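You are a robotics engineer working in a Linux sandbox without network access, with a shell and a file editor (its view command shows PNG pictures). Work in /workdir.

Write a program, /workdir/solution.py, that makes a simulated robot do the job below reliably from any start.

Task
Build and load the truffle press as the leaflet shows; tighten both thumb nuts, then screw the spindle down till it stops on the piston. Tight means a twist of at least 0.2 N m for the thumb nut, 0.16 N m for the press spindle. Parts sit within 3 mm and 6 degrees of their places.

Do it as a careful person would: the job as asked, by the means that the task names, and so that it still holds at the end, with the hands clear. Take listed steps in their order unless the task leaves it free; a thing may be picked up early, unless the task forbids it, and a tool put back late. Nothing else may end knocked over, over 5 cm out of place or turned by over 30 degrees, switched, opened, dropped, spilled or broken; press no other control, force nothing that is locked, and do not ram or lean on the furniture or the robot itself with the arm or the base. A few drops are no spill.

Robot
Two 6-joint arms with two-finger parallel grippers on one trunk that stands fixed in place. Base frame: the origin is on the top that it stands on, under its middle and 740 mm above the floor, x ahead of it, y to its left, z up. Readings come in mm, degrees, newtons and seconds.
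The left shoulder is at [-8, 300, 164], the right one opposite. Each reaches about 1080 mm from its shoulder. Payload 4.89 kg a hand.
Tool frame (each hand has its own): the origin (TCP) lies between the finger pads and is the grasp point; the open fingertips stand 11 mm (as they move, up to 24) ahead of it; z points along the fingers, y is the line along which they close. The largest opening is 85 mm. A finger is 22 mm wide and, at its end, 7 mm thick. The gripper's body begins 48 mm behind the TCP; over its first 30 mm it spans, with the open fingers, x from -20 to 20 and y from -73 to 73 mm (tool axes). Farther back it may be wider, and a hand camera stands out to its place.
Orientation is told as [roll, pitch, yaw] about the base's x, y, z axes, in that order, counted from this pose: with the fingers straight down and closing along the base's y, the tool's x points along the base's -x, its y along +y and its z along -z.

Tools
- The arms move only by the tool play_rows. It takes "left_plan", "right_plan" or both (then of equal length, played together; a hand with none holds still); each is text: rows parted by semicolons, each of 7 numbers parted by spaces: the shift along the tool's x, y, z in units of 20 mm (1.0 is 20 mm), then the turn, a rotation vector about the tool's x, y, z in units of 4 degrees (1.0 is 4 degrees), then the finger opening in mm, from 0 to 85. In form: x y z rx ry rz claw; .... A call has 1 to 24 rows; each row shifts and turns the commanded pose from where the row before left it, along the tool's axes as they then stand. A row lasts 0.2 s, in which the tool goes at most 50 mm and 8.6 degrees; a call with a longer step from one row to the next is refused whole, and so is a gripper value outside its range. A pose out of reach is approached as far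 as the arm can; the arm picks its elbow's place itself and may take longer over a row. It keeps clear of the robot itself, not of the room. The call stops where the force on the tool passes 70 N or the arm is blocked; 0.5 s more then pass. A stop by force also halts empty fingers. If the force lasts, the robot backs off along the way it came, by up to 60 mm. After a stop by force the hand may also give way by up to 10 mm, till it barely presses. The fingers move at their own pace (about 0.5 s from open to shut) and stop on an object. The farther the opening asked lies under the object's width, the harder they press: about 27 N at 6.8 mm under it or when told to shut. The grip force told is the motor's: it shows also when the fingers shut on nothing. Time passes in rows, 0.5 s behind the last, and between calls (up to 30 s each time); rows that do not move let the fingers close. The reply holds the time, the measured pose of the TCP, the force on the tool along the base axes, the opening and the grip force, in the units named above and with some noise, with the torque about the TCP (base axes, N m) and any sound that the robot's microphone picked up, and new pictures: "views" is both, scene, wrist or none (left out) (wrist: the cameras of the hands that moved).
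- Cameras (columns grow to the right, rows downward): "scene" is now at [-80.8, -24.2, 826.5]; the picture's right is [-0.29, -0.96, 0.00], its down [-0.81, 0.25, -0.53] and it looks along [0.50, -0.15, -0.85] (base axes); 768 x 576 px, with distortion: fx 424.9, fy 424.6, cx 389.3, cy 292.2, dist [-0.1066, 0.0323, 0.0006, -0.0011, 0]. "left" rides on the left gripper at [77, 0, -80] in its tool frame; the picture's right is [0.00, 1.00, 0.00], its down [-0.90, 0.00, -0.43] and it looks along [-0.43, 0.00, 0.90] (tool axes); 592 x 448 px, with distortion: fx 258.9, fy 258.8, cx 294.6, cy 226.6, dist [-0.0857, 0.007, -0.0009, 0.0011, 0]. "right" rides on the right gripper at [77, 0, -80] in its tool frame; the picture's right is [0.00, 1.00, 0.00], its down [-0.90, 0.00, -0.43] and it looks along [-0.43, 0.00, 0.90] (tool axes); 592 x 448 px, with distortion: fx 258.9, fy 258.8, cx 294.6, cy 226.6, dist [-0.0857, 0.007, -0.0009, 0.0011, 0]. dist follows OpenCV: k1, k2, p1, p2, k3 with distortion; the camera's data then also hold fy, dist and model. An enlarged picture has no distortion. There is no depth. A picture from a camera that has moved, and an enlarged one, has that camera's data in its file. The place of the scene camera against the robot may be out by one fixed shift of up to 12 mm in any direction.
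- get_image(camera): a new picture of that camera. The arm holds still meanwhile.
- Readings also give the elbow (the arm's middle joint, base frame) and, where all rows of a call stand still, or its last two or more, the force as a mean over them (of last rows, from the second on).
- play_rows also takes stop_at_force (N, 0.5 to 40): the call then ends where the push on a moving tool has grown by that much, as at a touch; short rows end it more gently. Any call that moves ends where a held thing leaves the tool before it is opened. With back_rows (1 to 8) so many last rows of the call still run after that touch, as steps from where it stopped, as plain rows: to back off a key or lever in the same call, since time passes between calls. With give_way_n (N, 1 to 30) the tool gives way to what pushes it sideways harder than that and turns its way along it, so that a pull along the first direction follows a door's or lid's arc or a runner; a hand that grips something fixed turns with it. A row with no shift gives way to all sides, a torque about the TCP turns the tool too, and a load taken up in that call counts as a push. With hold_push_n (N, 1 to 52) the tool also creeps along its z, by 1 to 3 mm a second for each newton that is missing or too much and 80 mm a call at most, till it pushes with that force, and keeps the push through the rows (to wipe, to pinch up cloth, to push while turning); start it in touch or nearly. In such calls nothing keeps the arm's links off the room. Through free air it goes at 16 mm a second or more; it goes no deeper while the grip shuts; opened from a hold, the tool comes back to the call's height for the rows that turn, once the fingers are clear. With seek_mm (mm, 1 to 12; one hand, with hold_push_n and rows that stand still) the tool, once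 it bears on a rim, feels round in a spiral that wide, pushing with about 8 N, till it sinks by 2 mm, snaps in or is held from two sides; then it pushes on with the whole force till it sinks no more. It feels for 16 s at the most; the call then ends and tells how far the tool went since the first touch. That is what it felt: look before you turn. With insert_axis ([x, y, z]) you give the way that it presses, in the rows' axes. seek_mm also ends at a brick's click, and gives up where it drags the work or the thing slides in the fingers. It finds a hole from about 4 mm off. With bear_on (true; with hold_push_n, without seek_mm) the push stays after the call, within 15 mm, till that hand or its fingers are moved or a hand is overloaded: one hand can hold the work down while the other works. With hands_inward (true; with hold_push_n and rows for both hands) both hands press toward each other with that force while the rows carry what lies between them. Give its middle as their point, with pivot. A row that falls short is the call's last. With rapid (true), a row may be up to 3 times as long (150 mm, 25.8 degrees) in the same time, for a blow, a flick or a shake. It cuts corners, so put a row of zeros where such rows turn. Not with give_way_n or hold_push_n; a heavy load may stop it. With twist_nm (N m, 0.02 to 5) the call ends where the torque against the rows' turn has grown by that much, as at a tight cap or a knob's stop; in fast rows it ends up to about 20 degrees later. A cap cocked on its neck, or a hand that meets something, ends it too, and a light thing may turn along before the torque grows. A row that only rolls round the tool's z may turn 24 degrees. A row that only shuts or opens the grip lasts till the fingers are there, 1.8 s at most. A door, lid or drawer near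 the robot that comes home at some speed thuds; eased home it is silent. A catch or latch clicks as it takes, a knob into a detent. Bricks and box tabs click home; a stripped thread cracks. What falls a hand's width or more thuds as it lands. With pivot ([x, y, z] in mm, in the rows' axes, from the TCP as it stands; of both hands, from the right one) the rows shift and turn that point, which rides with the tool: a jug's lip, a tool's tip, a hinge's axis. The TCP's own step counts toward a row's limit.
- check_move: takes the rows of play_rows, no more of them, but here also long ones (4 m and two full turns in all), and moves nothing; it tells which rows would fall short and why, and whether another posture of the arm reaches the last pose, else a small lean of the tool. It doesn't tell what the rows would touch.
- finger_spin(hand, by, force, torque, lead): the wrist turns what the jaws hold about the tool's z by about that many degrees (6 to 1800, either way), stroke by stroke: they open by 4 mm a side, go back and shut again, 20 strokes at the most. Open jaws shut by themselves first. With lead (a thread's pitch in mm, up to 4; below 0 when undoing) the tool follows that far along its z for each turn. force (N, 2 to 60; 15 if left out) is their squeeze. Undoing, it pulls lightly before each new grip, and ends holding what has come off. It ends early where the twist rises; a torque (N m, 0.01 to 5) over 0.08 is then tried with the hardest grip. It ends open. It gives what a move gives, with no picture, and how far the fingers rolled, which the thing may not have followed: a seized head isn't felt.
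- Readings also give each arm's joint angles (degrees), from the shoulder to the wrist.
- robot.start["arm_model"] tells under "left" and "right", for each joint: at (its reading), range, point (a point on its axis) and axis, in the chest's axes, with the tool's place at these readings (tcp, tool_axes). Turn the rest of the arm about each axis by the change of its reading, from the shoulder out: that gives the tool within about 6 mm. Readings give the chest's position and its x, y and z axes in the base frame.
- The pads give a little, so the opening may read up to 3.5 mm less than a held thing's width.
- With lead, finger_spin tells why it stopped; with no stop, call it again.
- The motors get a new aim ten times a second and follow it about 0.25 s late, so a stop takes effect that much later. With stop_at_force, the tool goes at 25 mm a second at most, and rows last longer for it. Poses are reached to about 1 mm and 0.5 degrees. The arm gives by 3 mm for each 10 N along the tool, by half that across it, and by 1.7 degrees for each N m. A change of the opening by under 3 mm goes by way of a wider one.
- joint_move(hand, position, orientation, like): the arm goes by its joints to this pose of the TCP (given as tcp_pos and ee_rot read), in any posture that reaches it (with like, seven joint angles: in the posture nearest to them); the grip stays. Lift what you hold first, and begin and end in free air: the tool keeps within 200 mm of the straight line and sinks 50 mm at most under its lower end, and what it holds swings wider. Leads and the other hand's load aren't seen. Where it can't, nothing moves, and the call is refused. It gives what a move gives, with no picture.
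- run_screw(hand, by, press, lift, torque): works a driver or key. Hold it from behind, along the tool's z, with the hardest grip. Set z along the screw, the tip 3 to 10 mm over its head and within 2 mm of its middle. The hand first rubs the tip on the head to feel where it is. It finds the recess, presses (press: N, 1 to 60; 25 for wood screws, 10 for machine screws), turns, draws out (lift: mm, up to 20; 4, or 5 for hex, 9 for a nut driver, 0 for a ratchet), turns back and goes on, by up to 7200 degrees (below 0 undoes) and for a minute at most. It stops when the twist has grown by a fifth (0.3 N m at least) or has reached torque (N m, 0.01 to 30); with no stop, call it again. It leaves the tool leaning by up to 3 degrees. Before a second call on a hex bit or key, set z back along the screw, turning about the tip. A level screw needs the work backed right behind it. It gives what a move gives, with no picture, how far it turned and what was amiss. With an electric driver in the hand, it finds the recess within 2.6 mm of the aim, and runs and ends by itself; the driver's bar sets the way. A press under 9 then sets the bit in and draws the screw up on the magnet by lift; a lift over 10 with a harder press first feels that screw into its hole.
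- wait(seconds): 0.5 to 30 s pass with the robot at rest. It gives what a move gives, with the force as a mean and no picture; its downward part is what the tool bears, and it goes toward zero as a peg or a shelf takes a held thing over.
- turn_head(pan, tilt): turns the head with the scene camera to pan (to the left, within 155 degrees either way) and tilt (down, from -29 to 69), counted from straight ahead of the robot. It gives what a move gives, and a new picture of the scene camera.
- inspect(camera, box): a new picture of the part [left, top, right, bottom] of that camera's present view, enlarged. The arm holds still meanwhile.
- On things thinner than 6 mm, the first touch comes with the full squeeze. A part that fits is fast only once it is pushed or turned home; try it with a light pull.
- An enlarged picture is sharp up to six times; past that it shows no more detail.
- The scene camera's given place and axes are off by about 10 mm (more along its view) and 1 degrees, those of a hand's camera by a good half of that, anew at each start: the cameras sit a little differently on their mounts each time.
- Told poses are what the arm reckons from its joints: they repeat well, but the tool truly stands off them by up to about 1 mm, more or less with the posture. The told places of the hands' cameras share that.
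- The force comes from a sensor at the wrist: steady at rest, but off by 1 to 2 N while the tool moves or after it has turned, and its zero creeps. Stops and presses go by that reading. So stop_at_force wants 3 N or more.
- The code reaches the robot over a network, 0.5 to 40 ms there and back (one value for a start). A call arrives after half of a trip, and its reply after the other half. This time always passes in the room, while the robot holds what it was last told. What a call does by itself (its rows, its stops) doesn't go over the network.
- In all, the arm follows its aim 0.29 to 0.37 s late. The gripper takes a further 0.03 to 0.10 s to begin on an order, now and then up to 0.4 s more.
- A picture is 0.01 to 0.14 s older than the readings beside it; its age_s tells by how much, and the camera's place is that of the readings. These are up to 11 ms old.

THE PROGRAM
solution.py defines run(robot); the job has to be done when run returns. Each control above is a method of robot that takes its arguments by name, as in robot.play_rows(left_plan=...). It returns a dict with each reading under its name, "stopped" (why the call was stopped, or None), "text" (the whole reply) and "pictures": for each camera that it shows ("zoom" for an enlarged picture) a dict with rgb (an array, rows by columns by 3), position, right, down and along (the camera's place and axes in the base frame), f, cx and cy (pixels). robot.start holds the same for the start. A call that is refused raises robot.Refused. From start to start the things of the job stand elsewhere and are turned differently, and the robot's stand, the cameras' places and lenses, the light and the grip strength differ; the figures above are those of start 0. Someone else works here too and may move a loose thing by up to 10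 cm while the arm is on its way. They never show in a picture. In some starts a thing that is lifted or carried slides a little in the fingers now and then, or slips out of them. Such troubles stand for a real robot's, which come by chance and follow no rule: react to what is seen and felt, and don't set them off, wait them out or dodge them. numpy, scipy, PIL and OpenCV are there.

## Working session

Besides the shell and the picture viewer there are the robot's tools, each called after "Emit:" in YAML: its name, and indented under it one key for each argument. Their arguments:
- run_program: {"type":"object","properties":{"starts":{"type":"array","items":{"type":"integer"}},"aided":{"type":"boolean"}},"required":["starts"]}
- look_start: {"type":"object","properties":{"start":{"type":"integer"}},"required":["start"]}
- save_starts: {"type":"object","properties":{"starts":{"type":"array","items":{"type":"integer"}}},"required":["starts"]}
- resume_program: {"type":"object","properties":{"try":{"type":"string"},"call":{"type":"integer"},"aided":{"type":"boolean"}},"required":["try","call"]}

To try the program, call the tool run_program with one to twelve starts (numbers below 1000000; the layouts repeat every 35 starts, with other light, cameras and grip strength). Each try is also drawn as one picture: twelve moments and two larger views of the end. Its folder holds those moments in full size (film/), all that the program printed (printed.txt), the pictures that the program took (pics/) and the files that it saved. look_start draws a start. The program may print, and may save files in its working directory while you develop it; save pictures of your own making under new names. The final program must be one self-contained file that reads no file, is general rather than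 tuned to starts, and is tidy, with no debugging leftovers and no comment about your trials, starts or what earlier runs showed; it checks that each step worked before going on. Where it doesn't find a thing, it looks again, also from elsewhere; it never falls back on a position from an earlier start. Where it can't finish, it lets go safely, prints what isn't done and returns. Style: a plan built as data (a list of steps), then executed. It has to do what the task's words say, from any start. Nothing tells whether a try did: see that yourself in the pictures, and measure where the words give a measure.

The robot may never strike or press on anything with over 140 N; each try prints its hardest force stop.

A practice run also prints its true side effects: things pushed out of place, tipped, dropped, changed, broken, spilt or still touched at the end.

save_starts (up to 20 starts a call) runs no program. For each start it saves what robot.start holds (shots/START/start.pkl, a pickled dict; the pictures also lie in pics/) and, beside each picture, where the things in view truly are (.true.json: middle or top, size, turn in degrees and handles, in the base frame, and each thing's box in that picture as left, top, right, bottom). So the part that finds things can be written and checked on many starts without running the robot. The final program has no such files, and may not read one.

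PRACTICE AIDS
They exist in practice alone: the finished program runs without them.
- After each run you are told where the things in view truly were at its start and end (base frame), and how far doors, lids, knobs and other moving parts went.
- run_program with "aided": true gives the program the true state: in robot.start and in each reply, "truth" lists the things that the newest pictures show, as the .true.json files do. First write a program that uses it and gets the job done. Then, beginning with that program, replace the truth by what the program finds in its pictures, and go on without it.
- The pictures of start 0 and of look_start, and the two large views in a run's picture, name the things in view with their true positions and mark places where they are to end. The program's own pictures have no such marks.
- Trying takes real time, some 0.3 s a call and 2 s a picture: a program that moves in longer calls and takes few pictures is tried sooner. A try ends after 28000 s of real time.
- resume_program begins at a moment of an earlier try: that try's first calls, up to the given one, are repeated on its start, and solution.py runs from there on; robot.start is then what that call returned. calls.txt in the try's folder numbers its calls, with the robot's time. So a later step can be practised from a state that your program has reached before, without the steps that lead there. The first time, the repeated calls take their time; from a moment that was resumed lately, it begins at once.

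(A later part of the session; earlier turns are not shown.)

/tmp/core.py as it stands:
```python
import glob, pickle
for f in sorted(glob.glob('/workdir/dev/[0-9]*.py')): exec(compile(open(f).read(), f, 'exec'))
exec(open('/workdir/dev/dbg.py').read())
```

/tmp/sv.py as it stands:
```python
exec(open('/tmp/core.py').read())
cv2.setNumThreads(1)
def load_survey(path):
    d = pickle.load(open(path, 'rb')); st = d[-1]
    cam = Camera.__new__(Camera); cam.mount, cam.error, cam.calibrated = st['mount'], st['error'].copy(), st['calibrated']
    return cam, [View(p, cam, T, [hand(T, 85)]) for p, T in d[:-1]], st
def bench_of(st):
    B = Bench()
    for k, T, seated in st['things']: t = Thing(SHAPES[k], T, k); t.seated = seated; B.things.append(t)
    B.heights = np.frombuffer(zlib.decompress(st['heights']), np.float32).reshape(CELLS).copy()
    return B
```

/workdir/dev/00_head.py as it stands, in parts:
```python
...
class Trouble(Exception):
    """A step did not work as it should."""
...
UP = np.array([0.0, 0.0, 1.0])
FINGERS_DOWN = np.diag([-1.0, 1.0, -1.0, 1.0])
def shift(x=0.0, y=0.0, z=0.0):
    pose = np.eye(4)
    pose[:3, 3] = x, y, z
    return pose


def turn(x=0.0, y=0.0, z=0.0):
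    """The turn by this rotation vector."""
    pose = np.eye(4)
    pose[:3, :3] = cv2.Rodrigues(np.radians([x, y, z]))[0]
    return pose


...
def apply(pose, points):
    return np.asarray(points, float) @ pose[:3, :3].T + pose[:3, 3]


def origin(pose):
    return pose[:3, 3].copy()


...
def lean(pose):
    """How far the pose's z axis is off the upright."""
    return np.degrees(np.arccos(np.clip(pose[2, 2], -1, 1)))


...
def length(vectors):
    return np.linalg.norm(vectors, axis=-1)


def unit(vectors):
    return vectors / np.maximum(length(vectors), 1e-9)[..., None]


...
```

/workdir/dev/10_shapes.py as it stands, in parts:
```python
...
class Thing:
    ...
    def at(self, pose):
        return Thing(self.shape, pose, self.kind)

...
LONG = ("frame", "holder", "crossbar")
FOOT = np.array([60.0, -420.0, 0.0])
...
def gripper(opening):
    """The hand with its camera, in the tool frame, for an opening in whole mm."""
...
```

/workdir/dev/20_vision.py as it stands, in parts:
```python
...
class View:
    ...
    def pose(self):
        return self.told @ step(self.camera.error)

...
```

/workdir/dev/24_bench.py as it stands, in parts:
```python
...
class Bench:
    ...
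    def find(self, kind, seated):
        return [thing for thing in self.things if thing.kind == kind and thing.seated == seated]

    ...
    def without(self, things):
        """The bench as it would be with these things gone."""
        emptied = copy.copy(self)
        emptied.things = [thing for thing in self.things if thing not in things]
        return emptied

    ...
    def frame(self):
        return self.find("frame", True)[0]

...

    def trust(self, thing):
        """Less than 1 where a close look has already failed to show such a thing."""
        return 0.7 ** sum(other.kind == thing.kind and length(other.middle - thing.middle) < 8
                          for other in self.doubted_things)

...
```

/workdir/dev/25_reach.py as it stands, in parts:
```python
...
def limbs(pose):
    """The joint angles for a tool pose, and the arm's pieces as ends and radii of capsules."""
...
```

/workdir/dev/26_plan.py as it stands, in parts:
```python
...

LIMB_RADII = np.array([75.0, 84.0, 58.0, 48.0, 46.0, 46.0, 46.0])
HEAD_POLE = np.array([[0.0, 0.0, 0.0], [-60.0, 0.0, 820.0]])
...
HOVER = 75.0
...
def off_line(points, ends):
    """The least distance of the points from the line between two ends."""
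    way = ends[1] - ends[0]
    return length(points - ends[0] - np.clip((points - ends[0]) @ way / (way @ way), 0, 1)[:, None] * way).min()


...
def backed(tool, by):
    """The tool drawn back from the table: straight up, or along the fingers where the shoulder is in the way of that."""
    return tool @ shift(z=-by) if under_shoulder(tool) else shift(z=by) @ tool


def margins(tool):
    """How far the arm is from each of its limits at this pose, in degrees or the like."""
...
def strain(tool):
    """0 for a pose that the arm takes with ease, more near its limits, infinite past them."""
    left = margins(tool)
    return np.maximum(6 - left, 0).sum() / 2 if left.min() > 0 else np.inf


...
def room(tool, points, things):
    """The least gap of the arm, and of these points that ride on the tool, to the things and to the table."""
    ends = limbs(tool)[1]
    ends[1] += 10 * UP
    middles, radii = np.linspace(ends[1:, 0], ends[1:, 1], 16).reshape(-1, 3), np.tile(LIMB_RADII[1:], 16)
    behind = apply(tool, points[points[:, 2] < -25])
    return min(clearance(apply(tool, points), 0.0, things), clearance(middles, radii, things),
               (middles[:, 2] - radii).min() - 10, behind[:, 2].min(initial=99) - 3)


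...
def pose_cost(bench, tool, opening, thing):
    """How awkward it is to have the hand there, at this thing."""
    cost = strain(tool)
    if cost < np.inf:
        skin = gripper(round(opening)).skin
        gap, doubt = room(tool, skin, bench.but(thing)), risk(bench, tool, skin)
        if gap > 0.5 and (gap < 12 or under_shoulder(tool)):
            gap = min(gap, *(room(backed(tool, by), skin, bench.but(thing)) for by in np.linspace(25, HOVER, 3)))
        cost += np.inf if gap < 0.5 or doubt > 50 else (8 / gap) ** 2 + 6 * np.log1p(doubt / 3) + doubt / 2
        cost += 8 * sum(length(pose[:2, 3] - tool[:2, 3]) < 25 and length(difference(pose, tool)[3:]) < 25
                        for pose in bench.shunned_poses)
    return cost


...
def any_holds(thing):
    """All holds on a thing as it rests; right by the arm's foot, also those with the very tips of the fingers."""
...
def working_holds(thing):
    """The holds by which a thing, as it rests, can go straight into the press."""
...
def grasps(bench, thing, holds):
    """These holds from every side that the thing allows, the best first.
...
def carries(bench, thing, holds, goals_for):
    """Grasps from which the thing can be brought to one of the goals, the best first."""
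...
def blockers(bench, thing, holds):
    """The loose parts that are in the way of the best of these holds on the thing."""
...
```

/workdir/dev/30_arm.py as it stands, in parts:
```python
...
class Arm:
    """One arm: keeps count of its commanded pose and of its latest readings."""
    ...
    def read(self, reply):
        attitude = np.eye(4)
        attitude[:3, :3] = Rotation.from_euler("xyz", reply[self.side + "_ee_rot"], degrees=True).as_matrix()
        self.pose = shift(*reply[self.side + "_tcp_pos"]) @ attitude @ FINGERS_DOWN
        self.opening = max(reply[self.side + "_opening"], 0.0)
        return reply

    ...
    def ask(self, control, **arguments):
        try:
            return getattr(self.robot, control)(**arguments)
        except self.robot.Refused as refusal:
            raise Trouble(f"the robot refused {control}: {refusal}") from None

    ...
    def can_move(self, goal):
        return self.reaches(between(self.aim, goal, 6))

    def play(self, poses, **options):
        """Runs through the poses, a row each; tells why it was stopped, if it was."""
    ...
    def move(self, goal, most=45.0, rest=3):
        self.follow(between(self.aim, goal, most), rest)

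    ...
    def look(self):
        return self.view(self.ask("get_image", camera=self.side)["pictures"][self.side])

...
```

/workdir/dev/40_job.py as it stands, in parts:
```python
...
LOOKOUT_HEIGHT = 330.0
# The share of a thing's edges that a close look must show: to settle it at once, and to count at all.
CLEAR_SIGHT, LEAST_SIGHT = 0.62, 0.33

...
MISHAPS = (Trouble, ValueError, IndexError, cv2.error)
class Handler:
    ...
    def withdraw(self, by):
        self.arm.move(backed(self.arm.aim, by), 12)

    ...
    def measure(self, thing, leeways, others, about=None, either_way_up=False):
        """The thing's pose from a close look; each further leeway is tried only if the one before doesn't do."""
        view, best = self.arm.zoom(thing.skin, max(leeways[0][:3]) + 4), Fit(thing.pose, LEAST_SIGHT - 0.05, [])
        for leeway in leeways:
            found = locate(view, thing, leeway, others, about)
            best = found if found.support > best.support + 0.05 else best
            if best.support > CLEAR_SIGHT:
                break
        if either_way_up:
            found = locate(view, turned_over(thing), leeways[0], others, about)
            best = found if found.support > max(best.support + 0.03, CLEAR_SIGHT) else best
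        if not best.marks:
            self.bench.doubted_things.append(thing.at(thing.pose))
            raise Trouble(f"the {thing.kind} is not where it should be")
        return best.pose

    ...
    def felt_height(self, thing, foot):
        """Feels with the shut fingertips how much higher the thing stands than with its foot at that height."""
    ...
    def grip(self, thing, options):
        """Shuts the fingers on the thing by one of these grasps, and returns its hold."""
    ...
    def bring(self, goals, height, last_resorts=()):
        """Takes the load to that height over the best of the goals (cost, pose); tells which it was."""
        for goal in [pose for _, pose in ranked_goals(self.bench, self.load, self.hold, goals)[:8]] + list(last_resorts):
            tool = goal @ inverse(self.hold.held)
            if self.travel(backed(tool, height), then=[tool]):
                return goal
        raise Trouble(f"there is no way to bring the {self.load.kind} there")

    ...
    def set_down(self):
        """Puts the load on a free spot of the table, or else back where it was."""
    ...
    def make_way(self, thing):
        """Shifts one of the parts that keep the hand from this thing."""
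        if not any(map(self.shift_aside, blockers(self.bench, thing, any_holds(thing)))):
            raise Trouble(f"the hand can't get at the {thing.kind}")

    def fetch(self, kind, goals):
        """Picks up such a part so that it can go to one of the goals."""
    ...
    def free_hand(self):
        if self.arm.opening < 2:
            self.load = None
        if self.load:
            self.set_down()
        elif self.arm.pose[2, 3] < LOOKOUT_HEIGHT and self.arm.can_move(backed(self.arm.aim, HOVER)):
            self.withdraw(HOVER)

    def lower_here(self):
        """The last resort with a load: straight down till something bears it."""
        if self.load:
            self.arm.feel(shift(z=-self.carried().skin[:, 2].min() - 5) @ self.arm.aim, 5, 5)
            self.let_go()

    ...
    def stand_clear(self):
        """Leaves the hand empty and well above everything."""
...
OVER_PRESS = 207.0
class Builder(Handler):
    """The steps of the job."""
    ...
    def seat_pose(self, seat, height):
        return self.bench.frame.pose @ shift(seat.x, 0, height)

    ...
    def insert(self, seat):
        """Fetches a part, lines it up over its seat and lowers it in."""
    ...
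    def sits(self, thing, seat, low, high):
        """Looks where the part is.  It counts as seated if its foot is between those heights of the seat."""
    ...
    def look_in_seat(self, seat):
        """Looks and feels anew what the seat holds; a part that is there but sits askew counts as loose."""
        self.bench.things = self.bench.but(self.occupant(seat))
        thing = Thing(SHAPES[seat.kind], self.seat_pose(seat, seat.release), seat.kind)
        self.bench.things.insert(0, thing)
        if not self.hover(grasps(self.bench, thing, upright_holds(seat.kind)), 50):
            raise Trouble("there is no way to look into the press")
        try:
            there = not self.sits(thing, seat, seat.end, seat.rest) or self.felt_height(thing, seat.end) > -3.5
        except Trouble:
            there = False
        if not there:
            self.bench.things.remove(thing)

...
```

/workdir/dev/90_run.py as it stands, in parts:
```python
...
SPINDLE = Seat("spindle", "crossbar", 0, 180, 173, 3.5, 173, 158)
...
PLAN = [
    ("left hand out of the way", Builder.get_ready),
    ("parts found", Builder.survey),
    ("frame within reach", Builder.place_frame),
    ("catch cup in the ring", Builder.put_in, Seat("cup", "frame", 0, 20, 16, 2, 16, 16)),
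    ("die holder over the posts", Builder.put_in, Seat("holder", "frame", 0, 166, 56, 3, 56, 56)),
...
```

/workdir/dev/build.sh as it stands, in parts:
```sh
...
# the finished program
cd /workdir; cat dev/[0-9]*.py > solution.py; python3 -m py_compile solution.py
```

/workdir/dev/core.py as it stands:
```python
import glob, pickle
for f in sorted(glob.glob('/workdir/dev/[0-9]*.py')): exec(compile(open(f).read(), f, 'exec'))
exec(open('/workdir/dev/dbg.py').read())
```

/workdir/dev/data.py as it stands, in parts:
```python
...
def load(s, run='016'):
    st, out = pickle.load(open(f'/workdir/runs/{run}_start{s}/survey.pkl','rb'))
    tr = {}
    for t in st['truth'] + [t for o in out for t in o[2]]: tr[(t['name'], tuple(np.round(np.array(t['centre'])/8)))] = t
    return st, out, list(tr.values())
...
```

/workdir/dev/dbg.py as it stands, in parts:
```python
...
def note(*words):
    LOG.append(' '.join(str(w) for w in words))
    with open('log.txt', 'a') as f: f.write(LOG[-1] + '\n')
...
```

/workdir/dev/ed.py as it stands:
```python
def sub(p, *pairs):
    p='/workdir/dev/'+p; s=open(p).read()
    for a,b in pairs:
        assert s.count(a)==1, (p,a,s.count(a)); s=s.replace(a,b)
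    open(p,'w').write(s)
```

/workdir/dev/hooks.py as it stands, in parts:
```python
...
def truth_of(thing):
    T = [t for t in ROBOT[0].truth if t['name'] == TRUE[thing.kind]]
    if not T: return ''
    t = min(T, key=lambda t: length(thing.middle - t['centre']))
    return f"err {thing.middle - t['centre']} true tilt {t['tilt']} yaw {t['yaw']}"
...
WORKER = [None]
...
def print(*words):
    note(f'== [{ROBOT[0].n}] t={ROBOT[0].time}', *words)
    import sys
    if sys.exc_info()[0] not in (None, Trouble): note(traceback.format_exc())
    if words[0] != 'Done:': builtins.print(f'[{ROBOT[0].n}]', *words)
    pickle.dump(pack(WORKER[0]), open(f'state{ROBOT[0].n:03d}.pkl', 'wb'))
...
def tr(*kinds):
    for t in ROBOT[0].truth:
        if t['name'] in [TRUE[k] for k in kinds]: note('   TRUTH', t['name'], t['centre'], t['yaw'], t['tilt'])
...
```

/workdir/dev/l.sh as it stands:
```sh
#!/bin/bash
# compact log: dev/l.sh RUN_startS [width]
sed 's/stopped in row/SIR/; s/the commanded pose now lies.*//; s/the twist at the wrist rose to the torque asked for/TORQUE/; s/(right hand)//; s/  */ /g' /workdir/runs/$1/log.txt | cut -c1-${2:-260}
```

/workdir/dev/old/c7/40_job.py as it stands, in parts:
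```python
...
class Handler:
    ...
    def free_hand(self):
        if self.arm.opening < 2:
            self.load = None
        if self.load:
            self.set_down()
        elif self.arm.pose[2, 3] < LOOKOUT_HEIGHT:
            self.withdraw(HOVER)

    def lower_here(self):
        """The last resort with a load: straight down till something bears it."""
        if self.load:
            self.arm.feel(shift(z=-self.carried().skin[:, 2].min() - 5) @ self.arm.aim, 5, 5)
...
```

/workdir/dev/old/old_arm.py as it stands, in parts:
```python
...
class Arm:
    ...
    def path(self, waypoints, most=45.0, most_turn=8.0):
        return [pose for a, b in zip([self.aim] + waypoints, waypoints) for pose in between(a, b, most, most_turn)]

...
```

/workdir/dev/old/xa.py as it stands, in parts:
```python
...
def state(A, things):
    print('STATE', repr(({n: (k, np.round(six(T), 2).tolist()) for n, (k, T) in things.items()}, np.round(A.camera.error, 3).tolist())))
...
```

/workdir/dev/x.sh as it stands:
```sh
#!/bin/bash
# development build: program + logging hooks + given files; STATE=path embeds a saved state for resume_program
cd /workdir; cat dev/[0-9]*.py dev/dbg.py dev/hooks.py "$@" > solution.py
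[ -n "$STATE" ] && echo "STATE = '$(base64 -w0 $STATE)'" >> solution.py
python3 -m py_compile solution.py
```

```bash
cd /workdir; dev/l.sh 032_start4 330 | sed -n 100,116p; grep -h leant runs/023_start15/log.txt runs/030_start17/log.txt | cut -c1-330
```

```text
 [163] check right hand would fall short: row 23, 24 (row 23: the arm would meet the robot's body; short by 51.0 mm and 0.0 degrees; another posture of the arm rea
 [164] check right hand would fall short: row 23, 24 (row 23: the arm would meet the robot's body; short by 54.0 mm and 0.0 degrees; another posture of the arm rea
 [165] check right hand would fall short: row 23, 24 (row 23: the arm would meet the robot's body; short by 54.0 mm and 0.0 degrees; another posture of the arm rea
 [166] check right hand would fall short: row 23, 24 (row 23: the arm would meet the robot's body; short by 55.0 mm and 0.0 degrees; another posture of the arm rea
 [167] check right hand would fall short: row 23, 24 (row 23: the arm would meet the robot's body; short by 56.0 mm and 0.0 degrees; another posture of the arm rea
 [168] check right hand would fall short: row 23, 24 (row 23: the arm would meet the robot's body; short by 52.0 mm and 0.0 degrees; another posture of the arm rea
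 [169] check right hand would fall short: row 22, 23, 24 (row 22: the arm would meet the robot's body; short by 44.0 mm and 0.0 degrees; another posture of the arm
 [170] check right hand would fall short: row 22, 23, 24 (row 22: the arm would meet the robot's body; short by 43.0 mm and 0.0 degrees; another posture of the arm
 [171] check right hand would fall short: row 22, 23, 24 (row 22: the arm would meet the robot's body; short by 32.0 mm and 0.0 degrees; another posture of the arm
 [172] check right hand would fall short: row 22, 23, 24 (row 22: the arm would meet the robot's body; short by 31.0 mm and 0.0 degrees; another posture of the arm
 [173] check right hand would fall short: row 22, 23, 24 (row 22: the arm would meet the robot's body; short by 38.0 mm and 0.0 degrees; another posture of the arm
 [174] check right hand would fall short: row 22, 23, 24 (row 22: the arm would meet the robot's body; short by 8.0 mm and 0.0 degrees; another posture of the arm 
 [176] 366.0 play_r24 [234.6 -157.7 213.2] [54.4 29.4 20.8] F[-3.7 -0.5 0.4] M[-0.12 -0.28 -0.44] o61.9 g37.3 the right forearm leant on something, up to 12 N | hardest press of base, trunk or arm so far: 67 N
 [177] 369.6 play_r15 [217.8 -173.2 133.3] [-0.5 69.9 -60.4] F[-5.2 -1.2 0.1] M[-0.11 -0.19 -0.76] o61.9 g38.0 hardest press of base, trunk or arm so far: 67 N
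 [178] 372.8 play_r13 {'stop_at_force': 8} [217.3 -173.7 73.0] [-0.4 69.9 -60.4] F[0.2 0.3 -1.2] M[0.0 0.01 0.05] o61.9 g37.9 hardest press of base, trunk or arm so far: 67 N
 [179] 374.8 play_r11 {'stop_at_force': 4} [217.4 -173.5 60.4] [-0.5 69.9 -60.4] F[0.7 -0.9 0.4] M[0.03 0.02 0.0] o61.9 g37.3 hardest press of base, trunk or arm so far: 67 N | SIR 7 : TOUCH; 
 [180] 375.9 play_r2 [217.3 -173.5 60.4] [-0.5 69.9 -60.5] F[0.2 -0.6 0.0] M[0.03 0.01 -0.04] o72.5 g0.2 hardest press of base, trunk or arm so far: 67 N
  [350] 1015.5 play_r22  [474.1 -366.0 136.6] [-0.5 53.5 -7.3] F[-1.7 0.3 -0.8] M[-0.01 -0.07 0.0] o69.3 g0.1 the right wrist leant on something, up to 59 N | hardest press of base, trunk or arm so far: 38 N | stops so far: 1 | stopped in row 20 (right hand): the arm was blocked (hand on something outside); the commanded pose is
  [195] 348.4 play_r24  [259.6 -188.9 170.0] [0.0 20.0 79.9] F[0.7 4.1 -0.3] M[-0.55 -0.18 -0.01] o28.8 g34.9 the right upper arm leant on something, up to 5 N
```

```bash
cd /workdir; dev/l.sh 032_start18 250 | grep -v "check right" | tail -32 | head -22; dev/l.sh 032_start18 250 | grep "check right" | tail -3
```

```text
 [21] 31.3 play_r3 [284.9 -278.1 330.3] [-0.1 -0.1 2.1] F[0.8 0.0 0.2] M[-0.01 0.11 0.01] o85.1 g0.0 
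 [24] 35.5 play_r17 [277.3 -198.7 330.0] [0.0 0.0 -89.9] F[0.0 1.3 -1.2] M[-0.21 0.08 -0.05] o85.1 g0.1 
 [27] 38.5 play_r11 [415.4 -17.8 330.4] [0.1 0.1 -130.9] F[-0.3 0.3 -1.7] M[-0.05 0.05 -0.05] o85.1 g0.1 
 [30] 42.9 play_r18 [397.7 -61.2 330.5] [0.1 0.2 -29.3] F[0.8 0.3 -0.5] M[-0.04 0.15 -0.01] o85.1 g0.1 
 [33] 45.9 play_r11 [185.6 -61.6 329.8] [-0.1 -0.3 10.0] F[1.4 0.6 0.7] M[-0.09 0.19 0.01] o85.1 g0.1 
 SURVEY[34] 10 views 58s cam [ 3.54 -0.07 -8.51 0.75 0.5 -0.05] frame [ 514 -210 95]; holder [379 -93 9]; stand [ 460 -425 20]; piston [ 197 -435 12]; cup [ 245 -278 13]; die [ 174 -172 8]; roll [ 372 -212 29]; barrel [524 65 40]; crossbar [ 356 -478
== [34] t=45.9 Done: parts found
== [34] t=45.9 Done: frame within reach
 [36] 81.4 play_r24 [246.0 -273.5 99.5] [0.1 -29.9 -99.6] F[0.1 0.8 -0.8] M[-0.15 0.1 -0.06] o77.9 g0.0 
 [37] 82.5 play_r2 [245.9 -273.5 99.5] [0.1 -29.9 -99.6] F[0.5 0.6 -1.1] M[-0.16 0.15 -0.09] o77.9 g0.0 
 FIT[39] cup s0.91 d[0.05 0.09 0. 0. 0. 0. ] at [ 245.38 -277.46 0. 0. 0. 0.36] err [ 0.49 -0.45 0. ] true tilt 0 yaw 23.0
 FIT[39] cup s0.54 d[-0.05 1.26 0. 0. -0. 0. ] at [ 245.29 -278.8 26. 180. 0. 0.36] err [ 0.4 -1.8 0. ] true tilt 0 yaw 23.0
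 [41] 84.3 play_r4 [246.2 -273.4 54.7] [0.0 -30.0 -99.6] F[0.4 0.9 -1.2] M[-0.21 0.13 -0.07] o77.9 g0.0 
 [42] 86.8 play_r9 {'stop_at_force': 6} [246.1 -273.3 25.1] [0.0 -30.0 -99.6] F[-0.3 0.8 -0.1] M[-0.1 -0.03 0.02] o77.9 g0.0 
 [43] 88.7 play_r2 [246.1 -273.2 24.7] [0.0 -30.0 -99.6] F[0.1 0.5 0.0] M[-0.09 0.01 -0.01] o55.3 g29.0 
 [45] 94.9 play_r24 [320.2 -282.1 197.3] [0.3 69.9 -89.6] F[-1.1 -0.7 -0.5] M[0.0 -0.01 -0.1] o55.3 g28.9 
 [46] 97.0 play_r7 [319.3 -281.6 97.2] [0.3 69.8 -89.6] F[-0.1 0.0 -0.2] M[-0.08 0.05 0.04] o55.3 g28.6 
 [47] 98.2 play_r2 [319.3 -281.6 97.2] [0.3 69.8 -89.6] F[-0.5 0.2 0.6] M[-0.12 0.02 -0.01] o85.1 g0.1 
 [48] 99.9 play_r5 [319.3 -281.6 97.2] [0.3 69.8 -89.6] F[-0.5 0.2 0.8] M[-0.14 0.03 -0.01] o85.1 g0.1 
 DROPPED cup 100 [ 320.11 -257.2 67.04]
 TRUTH catch cup [321.0, -217.0, 13.0] 42.0 0
== [49] t=99.9 Trouble: test drop of cup
 [727] check right hand would fall short: row 2, 3, 4, 5, 6, 7, 8, 9 (row 2: the arm would meet the robot's body; short by 27.0 mm and 0.0 degrees; another posture
 [728] check right hand would fall short: row 2, 3, 4, 5, 6, 7, 8, 9 (row 2: the arm would meet the robot's body; short by 27.0 mm and 0.0 degrees; another posture
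 [729] check right hand would fall short: row 8, 9, 10, 11, 12, 13 (row 8: the arm would meet the robot's body; short by 4.0 mm and 0.0 degrees; another posture of
```

```bash
cd /workdir; cat > /tmp/t72.py <<'EOF'
exec(open('/tmp/sv.py').read())
def tp(p, r):
    a = np.eye(4); a[:3,:3] = Rotation.from_euler('xyz', r, degrees=True).as_matrix(); return shift(*p) @ a @ FINGERS_DOWN
for z in (97,130,160,172,197,260):
    T = tp([319.3,-281.6,z],[0.3,69.8,-89.6]); j, e = limbs(T)
    print(z, j, margins(T), [round(off_line(apply(T, gripper(o).skin), e[i])) for o in (55,85) for i in range(4)], [round(off_line(np.linspace(*e[k],12), e[i])) for k in (4,5,6) for i in (1,2)])
print(T[:3,:3], e)
EOF
python3 /tmp/t72.py; dev/l.sh 032_start18 330 | grep "check right" | head -3
```

```text
97 [-48.1   -4.72 148.77  80.32  51.26  17.06] [  9.23  45.59 111.9   75.28 135.32  29.26 153.94  39.32   0.24   3.15  27.88  82.21  60.58 109.48] [196, 86, 93, 159, 190, 81, 88, 159] [222, 203, 222, 198, 174, 178]
130 [-48.1  -11.03 146.18  71.43  51.26  17.06] [ 11.82  44.73 111.9   68.97 126.43  29.26 153.94  39.32  -1.16   2.07  27.88  82.66  49.2  100.45] [196, 80, 89, 159, 190, 75, 84, 159] [240, 218, 237, 214, 174, 178]
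160 [-48.1  -15.68 143.42  64.02  51.26  17.06] [ 14.58  43.81 111.9   64.32 119.02  29.26 153.94  39.69  -1.17   2.04  27.88  83.07  40.98  94.14] [196, 80, 89, 159, 191, 75, 84, 159] [258, 234, 250, 231, 179, 182]
172 [-48.1  -17.26 142.22  61.24  51.26  17.06] [ 15.78  43.41 111.9   62.74 116.24  29.26 153.94  40.14  -1.09   2.06  27.88  83.23  38.22  92.07] [197, 80, 89, 159, 192, 75, 84, 159] [266, 240, 255, 238, 182, 185]
197 [-48.1  -20.11 139.58  55.75  51.26  17.06] [ 18.42  42.53 111.9   59.89 110.75  29.26 153.94  41.83   0.19   3.14  27.88  83.58  33.35  88.46] [202, 85, 93, 159, 197, 79, 88, 159] [284, 254, 266, 253, 191, 194]
260 [-48.1  -24.95 132.18  43.5   51.26  17.06] [ 25.82  40.06 111.9   55.05  98.5   29.26 153.94  49.31   8.65   7.96  27.88  84.44  25.34  82.72] [226, 120, 114, 159, 221, 115, 106, 159] [333, 291, 299, 290, 225, 220]
[[-0.    1.   -0.  ]
 [ 0.35  0.    0.94]
 [ 0.94  0.   -0.35]] [[[  60.   -420.      0.  ]
  [  60.   -420.    164.  ]]

 [[  60.   -420.    164.  ]
  [ 171.65 -319.83  164.  ]]

 [[ 162.72 -327.84  164.  ]
  [  43.   -194.41  549.34]]

 [[ -54.5  -281.89  549.34]
  [ 195.53 -560.58  433.23]]

 [[ 190.32 -565.25  433.23]
  [ 290.06 -475.77  433.23]]

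 [[ 285.62 -470.82  446.68]
  [ 319.62 -508.72  343.56]]

 [[ 319.64 -522.79  348.74]
  [ 319.48 -410.17  307.31]]]
 [50] check right hand would fall short: row 8, 9, 10, 11, 12, 13 (row 8: the arm would meet the robot's body; short by 4.0 mm and 0.0 degrees; another posture of
 [51] check right hand would fall short: row 2, 3, 4, 5, 6, 7, 8, 9, 10, 11, 12, 13, 14, 15, 16, 17, 18, 19, 20, 21, 22, 23 (row 2: the arm would meet the robot's
 [52] check right hand would fall short: row 2, 3, 4, 5, 6, 7, 8, 9, 10, 11, 12, 13, 14, 15, 16, 17, 18, 19, 20, 21, 22, 23, 24 (row 2: the arm would meet the rob
```

```bash
cd /workdir; cat > /tmp/e.py <<'EOF'
import sys; sys.path.insert(0,'/workdir/dev')
from ed import sub
sub('26_plan.py',
 ("LIMB_RADII = np.array([75.0, 84.0, 58.0, 48.0, 46.0, 46.0, 46.0])", "LIMB_RADII = np.array([75.0, 84.0, 60.0, 52.0, 64.0, 62.0, 48.0])"),
 ("(middles[:, 2] - radii).min() - 10,", "(middles[:, 2] - radii).min() - 8,"),
 ("""    cost = strain(tool)
    if cost < np.inf:
        skin = gripper(round(opening)).skin
""", """    cost = strain(tool)
    if cost < np.inf and length(origin(tool) - FOOT) < 360:
        cost = max(cost, *(strain(backed(tool, by)) for by in (HOVER / 2, HOVER)))
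    if cost < np.inf:
        skin = gripper(round(opening)).skin
"""))
sub('40_job.py',
 ("""        if not any(map(self.shift_aside, blockers(self.bench, thing, any_holds(thing)))):
            raise""", """        if not any(map(self.shift_aside, blockers(self.bench, thing, any_holds(thing)))):
            self.bench.doubt(thing)
            raise"""),
 ("self.bench.doubted_things.append(thing.at(thing.pose))", "self.bench.doubt(thing)"),
 ("""        elif self.arm.pose[2, 3] < LOOKOUT_HEIGHT and self.arm.can_move(backed(self.arm.aim, HOVER)):
            self.withdraw(HOVER)
""", """        elif self.arm.pose[2, 3] < LOOKOUT_HEIGHT:
            here = self.arm.aim
            outward = shift(*HOVER * (UP + unit((origin(here) - FOOT) * [1, 1, 0]))) @ here
            for goal in itertools.islice(filter(self.arm.can_move, (backed(here, HOVER), outward)), 1):
                self.arm.move(goal, 12)
"""),
 ("""            there = not self.sits(thing, seat, seat.end, seat.rest) or self.felt_height(thing, seat.end) > -3.5
""", """            self.sits(thing, seat, seat.end, seat.rest)
            there = self.felt_height(thing, seat.end) > -3.5
"""),
 ("CLEAR_SIGHT, LEAST_SIGHT = 0.62, 0.33", "CLEAR_SIGHT, LEAST_SIGHT = 0.62, 0.36"))
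sub('24_bench.py',
 ("""    def trust(self, thing):
        \"\"\"Less than 1 where a close look has already failed to show such a thing.\"\"\"
""", """    def doubt(self, thing):
        self.doubted_things.append(thing.at(thing.pose))

    def trust(self, thing):
        \"\"\"Less than 1 where such a thing has already been sought in vain.\"\"\"
"""))
EOF
python3 /tmp/e.py; cat > /tmp/t73.py <<'EOF'
# compare best grasp costs old/new on the first state of every layout that was run
import sys, glob, re, pickle
src = sys.argv[1]
for f in sorted(glob.glob(src+'/[0-9]*.py')): exec(compile(open(f).read(), f, 'exec'))
exec(open('/workdir/dev/dbg.py').read())
exec(open('/tmp/sv.py').read().split('\n',1)[1])
done=set()
for d in sorted(glob.glob('/workdir/runs/02[3-9]_*')+glob.glob('/workdir/runs/03*'))[::-1]:
    s = int(d.split('start')[1])
    sts = sorted(glob.glob(d+'/state*.pkl'), key=lambda f:int(re.findall(r'state(\d+)',f)[0]))
    if s in done or len(sts)<3: continue
    done.add(s)
    B = bench_of(pickle.load(open(sts[1],'rb')))
    if not B.find('frame',True): continue
    out=[]; t0=time.process_time()
    for th in B.loose_parts:
        g = grasps(B, th, working_holds(th))
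        if g and g[0].cost<12: out.append(f"{th.kind[:3]} {g[0].cost:.0f}")
        else:
            g2 = grasps(B, th, any_holds(th)); out.append(f"{th.kind[:3]} {g[0].cost if g else -1:.0f}/{g2[0].cost if g2 else -1:.0f}({len(g2)})")
    sp = B.find('spindle',False)
    if sp:
        seat=SPINDLE; goals=[(0,B.frame.pose@shift(0,0,173)@turn(z=a)) for a in range(0,360,10)]
        c = carries(B.without([t for t in B.loose_parts if t is not sp[0]]), sp[0], working_holds(sp[0]), lambda h: goals); out.append(f'spcarry {len(c)}')
    print(s, ' '.join(sorted(out)), f'{time.process_time()-t0:.0f}s', flush=True)
EOF
(python3 /tmp/t73.py dev/old/c8 > /tmp/o1.txt &  python3 /tmp/t73.py dev > /tmp/o2.txt; wait); paste -d'\n' /tmp/o1.txt /tmp/o2.txt
```

```text
4 bar 0 cro 17/18(332) cup 2 die 0 hol 0 nut 1 nut 1 pis 0 rol 0 spcarry 10 spi 17/4(11) 12s
4 bar 0 cro 17/18(332) cup 2 die 0 hol 0 nut 1 nut 1 pis 0 rol 0 spcarry 6 spi 17/4(6) 12s
19 bar 0 cro 0 cup -1/5(23) die -1/6(56) hol -1/4(148) nut -1/5(46) nut 0 pis 1 rol 2 spcarry 31 spi 24/14(46) 17s
19 bar 0 cro 0 cup -1/5(22) die -1/6(46) hol -1/4(147) nut -1/8(35) nut 0 pis 1 rol 2 spcarry 31 spi 24/14(46) 20s
18 bar 0 cro 0 cup -1/3(153) die 2 hol 0 nut 0 nut 0 pis -1/6(142) rol 0 spcarry 30 spi 11 10s
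18 bar 0 cro 0 cup -1/3(144) die 2 hol 0 nut 0 nut 0 pis -1/6(135) rol 0 spcarry 30 spi 11 12s
13 bar 0 cro -1/5(98) cup 0 die 15/4(88) hol 0 nut -1/8(45) nut 0 pis -1/4(259) rol 0 spcarry 8 spi 44/36(8) 15s
13 bar 0 cro -1/5(98) cup 0 die 15/4(84) hol 0 nut -1/8(40) nut 0 pis -1/4(242) rol 0 spcarry 8 spi 44/36(8) 17s
0 bar 0 cro -1/5(56) cup 1 die -1/4(119) hol 0 nut 0 nut 1 pis 0 rol 0 spcarry 8 spi 12/2(8) 9s
0 bar 0 cro -1/5(48) cup 1 die -1/4(99) hol 0 nut 0 nut 1 pis 0 rol 0 spcarry 8 spi 12/2(8) 10s
17 bar 0 cro -1/22(45) cup 0 die 0 hol 0 nut 0 nut 1 pis -1/5(126) rol 0 spcarry 19 spi 11 10s
17 bar 0 cro -1/22(39) cup 0 die 0 hol 0 nut 0 nut 1 pis -1/5(116) rol 0 spcarry 17 spi 11 11s
16 bar 0 cro 0 cup 1 die 0 hol 0 nut -1/5(66) nut 0 pis 0 rol 0 spcarry 14 spi 13/3(14) 6s
16 bar 0 cro 0 cup 1 die 0 hol 0 nut -1/5(58) nut 0 pis 0 rol 0 spcarry 14 spi 13/3(14) 7s
14 bar 0 cro 2 cup -1/3(100) die 3 hol 0 nut -1/4(131) nut 0 pis 0 rol 0 spcarry 6 spi 10 7s
14 bar 0 cro 2 cup -1/3(93) die 3 hol 0 nut -1/4(116) nut 0 pis 0 rol 0 spcarry 4 spi 10 8s
11 bar 0 cro 0 cup 3 die 0 hol 0 nut -1/4(101) nut -1/5(223) pis 0 rol 0 spcarry 23 spi 9 8s
11 bar 0 cro 0 cup 3 die 0 hol 0 nut -1/4(93) nut -1/5(215) pis 0 rol 0 spcarry 23 spi 9 10s
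1 bar 0 cro 0 cup 0 die 0 hol 0 nut -1/3(140) nut 0 pis 0 rol 0 spcarry 12 spi 9 6s
1 bar 0 cro 0 cup 0 die 0 hol 0 nut -1/3(139) nut 0 pis 0 rol 0 spcarry 12 spi 9 7s
8 bar 0 cro 0 cup -1/3(127) die 0 hol 0 nut -1/5(80) nut 0 pis 2 rol 0 spcarry 27 spi 26/15(27) 8s
8 bar 0 cro 0 cup -1/3(121) die 0 hol 0 nut -1/5(71) nut 0 pis 2 rol 0 spcarry 27 spi 26/15(27) 9s
6 bar 0 cro 1 cup -1/4(87) die 0 hol 0 nut -1/3(140) nut -1/4(124) pis 0 rol 0 spcarry 5 spi 59/47(5) 10s
6 bar 0 cro 1 cup -1/4(72) die 0 hol 0 nut -1/3(127) nut -1/4(116) pis 0 rol 0 spcarry 5 spi 59/47(5) 12s
5 bar 0 cro -1/9(164) cup -1/3(144) die 0 hol 0 nut -1/4(134) nut -1/5(65) pis 0 rol 0 spcarry 24 spi 16/7(24) 16s
5 bar 0 cro -1/9(163) cup -1/3(132) die 0 hol 0 nut -1/4(117) nut -1/5(65) pis 0 rol 0 spcarry 24 spi 16/7(24) 17s
12 bar 0 cro 1 cup -1/4(61) die -1/4(124) hol -1/4(176) nut 0 nut 0 pis 2 rol 0 spcarry 20 spi 10 13s
12 bar 0 cro 1 cup -1/4(51) die -1/4(116) hol -1/4(176) nut 0 nut 0 pis 2 rol 0 spcarry 16 spi 10 14s
7 bar 0 cro 0 cup -1/4(74) die 0 hol 0 nut 0 nut 1 pis -1/4(175) rol 2 spcarry 19 spi 10 7s
7 bar 0 cro 0 cup -1/4(69) die 0 hol 0 nut 0 nut 1 pis -1/4(166) rol 2 spcarry 19 spi 10 11s
9 bar 0 cro -1/6(43) cup 1 die 0 hol 0 nut -1/4(69) nut 32/3(156) pis 0 rol 0 spcarry 7 spi 11 12s
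9 bar 0 cro -1/6(36) cup 1 die 0 hol 0 nut -1/4(65) nut 32/3(152) pis 0 rol 0 spcarry 7 spi 11 18s
3 bar 0 cro -1/5(51) cup 0 die -1/5(52) hol 0 nut -1/5(68) nut -1/6(50) pis -1/5(146) rol 0 spcarry 19 spi 11 20s
3 bar 0 cro -1/5(48) cup 0 die -1/5(50) hol 0 nut -1/5(64) nut -1/6(48) pis -1/5(146) rol 0 spcarry 19 spi 11 23s
2 bar 0 cro 3 cup -1/3(113) die 0 hol 0 nut -1/6(45) nut 35/3(175) pis 26/3(419) rol 0 spcarry 4 spi 48/36(4) 27s
2 bar 0 cro 3 cup -1/3(99) die 0 hol 0 nut -1/6(45) nut 35/3(171) pis 26/4(350) rol 0 spcarry 4 spi 48/36(4) 28s
15 bar 0 cro -1/35(37) cup 2 die -1/7(60) hol 0 nut -1/4(84) nut -1/6(39) pis -1/4(276) rol 0 spcarry 1 spi 28/3(1) 21s
15 bar 0 cro -1/35(37) cup 2 die -1/7(52) hol 0 nut -1/4(82) nut -1/6(31) pis -1/4(267) rol 0 spcarry 1 spi 29/4(1) 23s
10 bar 0 cro 0 cup 2 die 0 hol 0 nut -1/5(96) nut -1/6(44) pis 2 rol 0 spcarry 4 spi 31/6(5) 7s
10 bar 0 cro 0 cup 2 die 0 hol 0 nut -1/5(82) nut -1/6(43) pis 2 rol 0 spcarry 4 spi 31/6(5) 9s
```

```bash
cd /workdir; cat > dev/e23.py <<'EOF'
# slip emulation: each part is let go once early in its first carry; the ordinary recovery has to get it back into a working hold
ARMED = [None]
RNG = [None]
_follow = Arm.follow
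def follow(self, poses, rest=3):
    w = WORKER[0]
    if ARMED[0] and w.load and len(poses) > 8:
        kind, ARMED[0] = ARMED[0], None
        k = min(int(RNG[0].integers(4, 13)), len(poses) - 2)
        part = poses[:k + 2]
        rows = self.rows(part)['right_plan'].split('; ')
        wide = min(w.hold.width + 8, 85)
        rows[k - 1:] = [' '.join(r.split()[:6] + [str(wide)]) for r in rows[k - 1:]]
        self.read(self.ask('play_rows', right_plan='; '.join(rows))); self.aim, self.claw = part[-1], wide
        w.load = None; self.play([self.aim] * 5); self.grip(85); self.look()
        note('   DROPPED', kind, k, origin(part[k - 1])); tr(kind)
        raise Trouble('test drop of ' + kind)
    return _follow(self, poses, rest)
Arm.follow = follow
def trial(w, seat, fresh):
    goals = [(0, w.seat_pose(seat, seat.release) @ turn(z=spin)) for spin in range(0, 360, 180 if seat.kind in LONG else 10)]
    if fresh:
        fresh.pop(); ARMED[0] = seat.kind
    w.fetch(seat.kind, goals)
    if ARMED[0]: w.bring(goals, OVER_PRESS - seat.release)
    ARMED[0] = None
    w.set_down(); w.arm.look(); note('   RECOVERED', seat.kind); tr(seat.kind)
def work(robot):
    RNG[0] = np.random.default_rng(int(abs(robot.start['right_tcp_pos'][0]) * 10) + 5)
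    w = Builder(robot)
    for name, action, *details in PLAN[:3]: w.attempt(action, details); print('Done:', name)
    for name, action, *details in PLAN[3:]:
        if action is Builder.put_in:
            try: w.attempt(trial, [details[0], [1]]); print('Done:', name)
            except Trouble as t:
                print('FAILED', name, t); tr(details[0].kind); ARMED[0] = None
                try: w.free_hand(); w.lower_here()
                except Trouble: pass
    w.stand_clear()
_survey = Builder.survey
def survey(self):
    _survey(self)
    for t in self.bench.loose_parts:
        if lean(t.pose) > 5 and not (t.kind == 'spindle' and lean(t.pose) < 90): note('   LYING', t.kind, np.round(t.middle), round(lean(t.pose)), truth_of(t))
Builder.survey = survey
_attempt = Builder.attempt
def attempt(self, action, details):
    for failures in range(5):
        try:
            if failures: self.free_hand(); self.survey()
            return action(self, *details)
        except MISHAPS as trouble:
            reason = str(trouble); print("Trouble:", reason); self.bench.shunned_poses.append(self.arm.aim)
    raise Trouble(reason)
Builder.attempt = attempt
EOF
dev/x.sh dev/e23.py
```

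```text
(no output)
```

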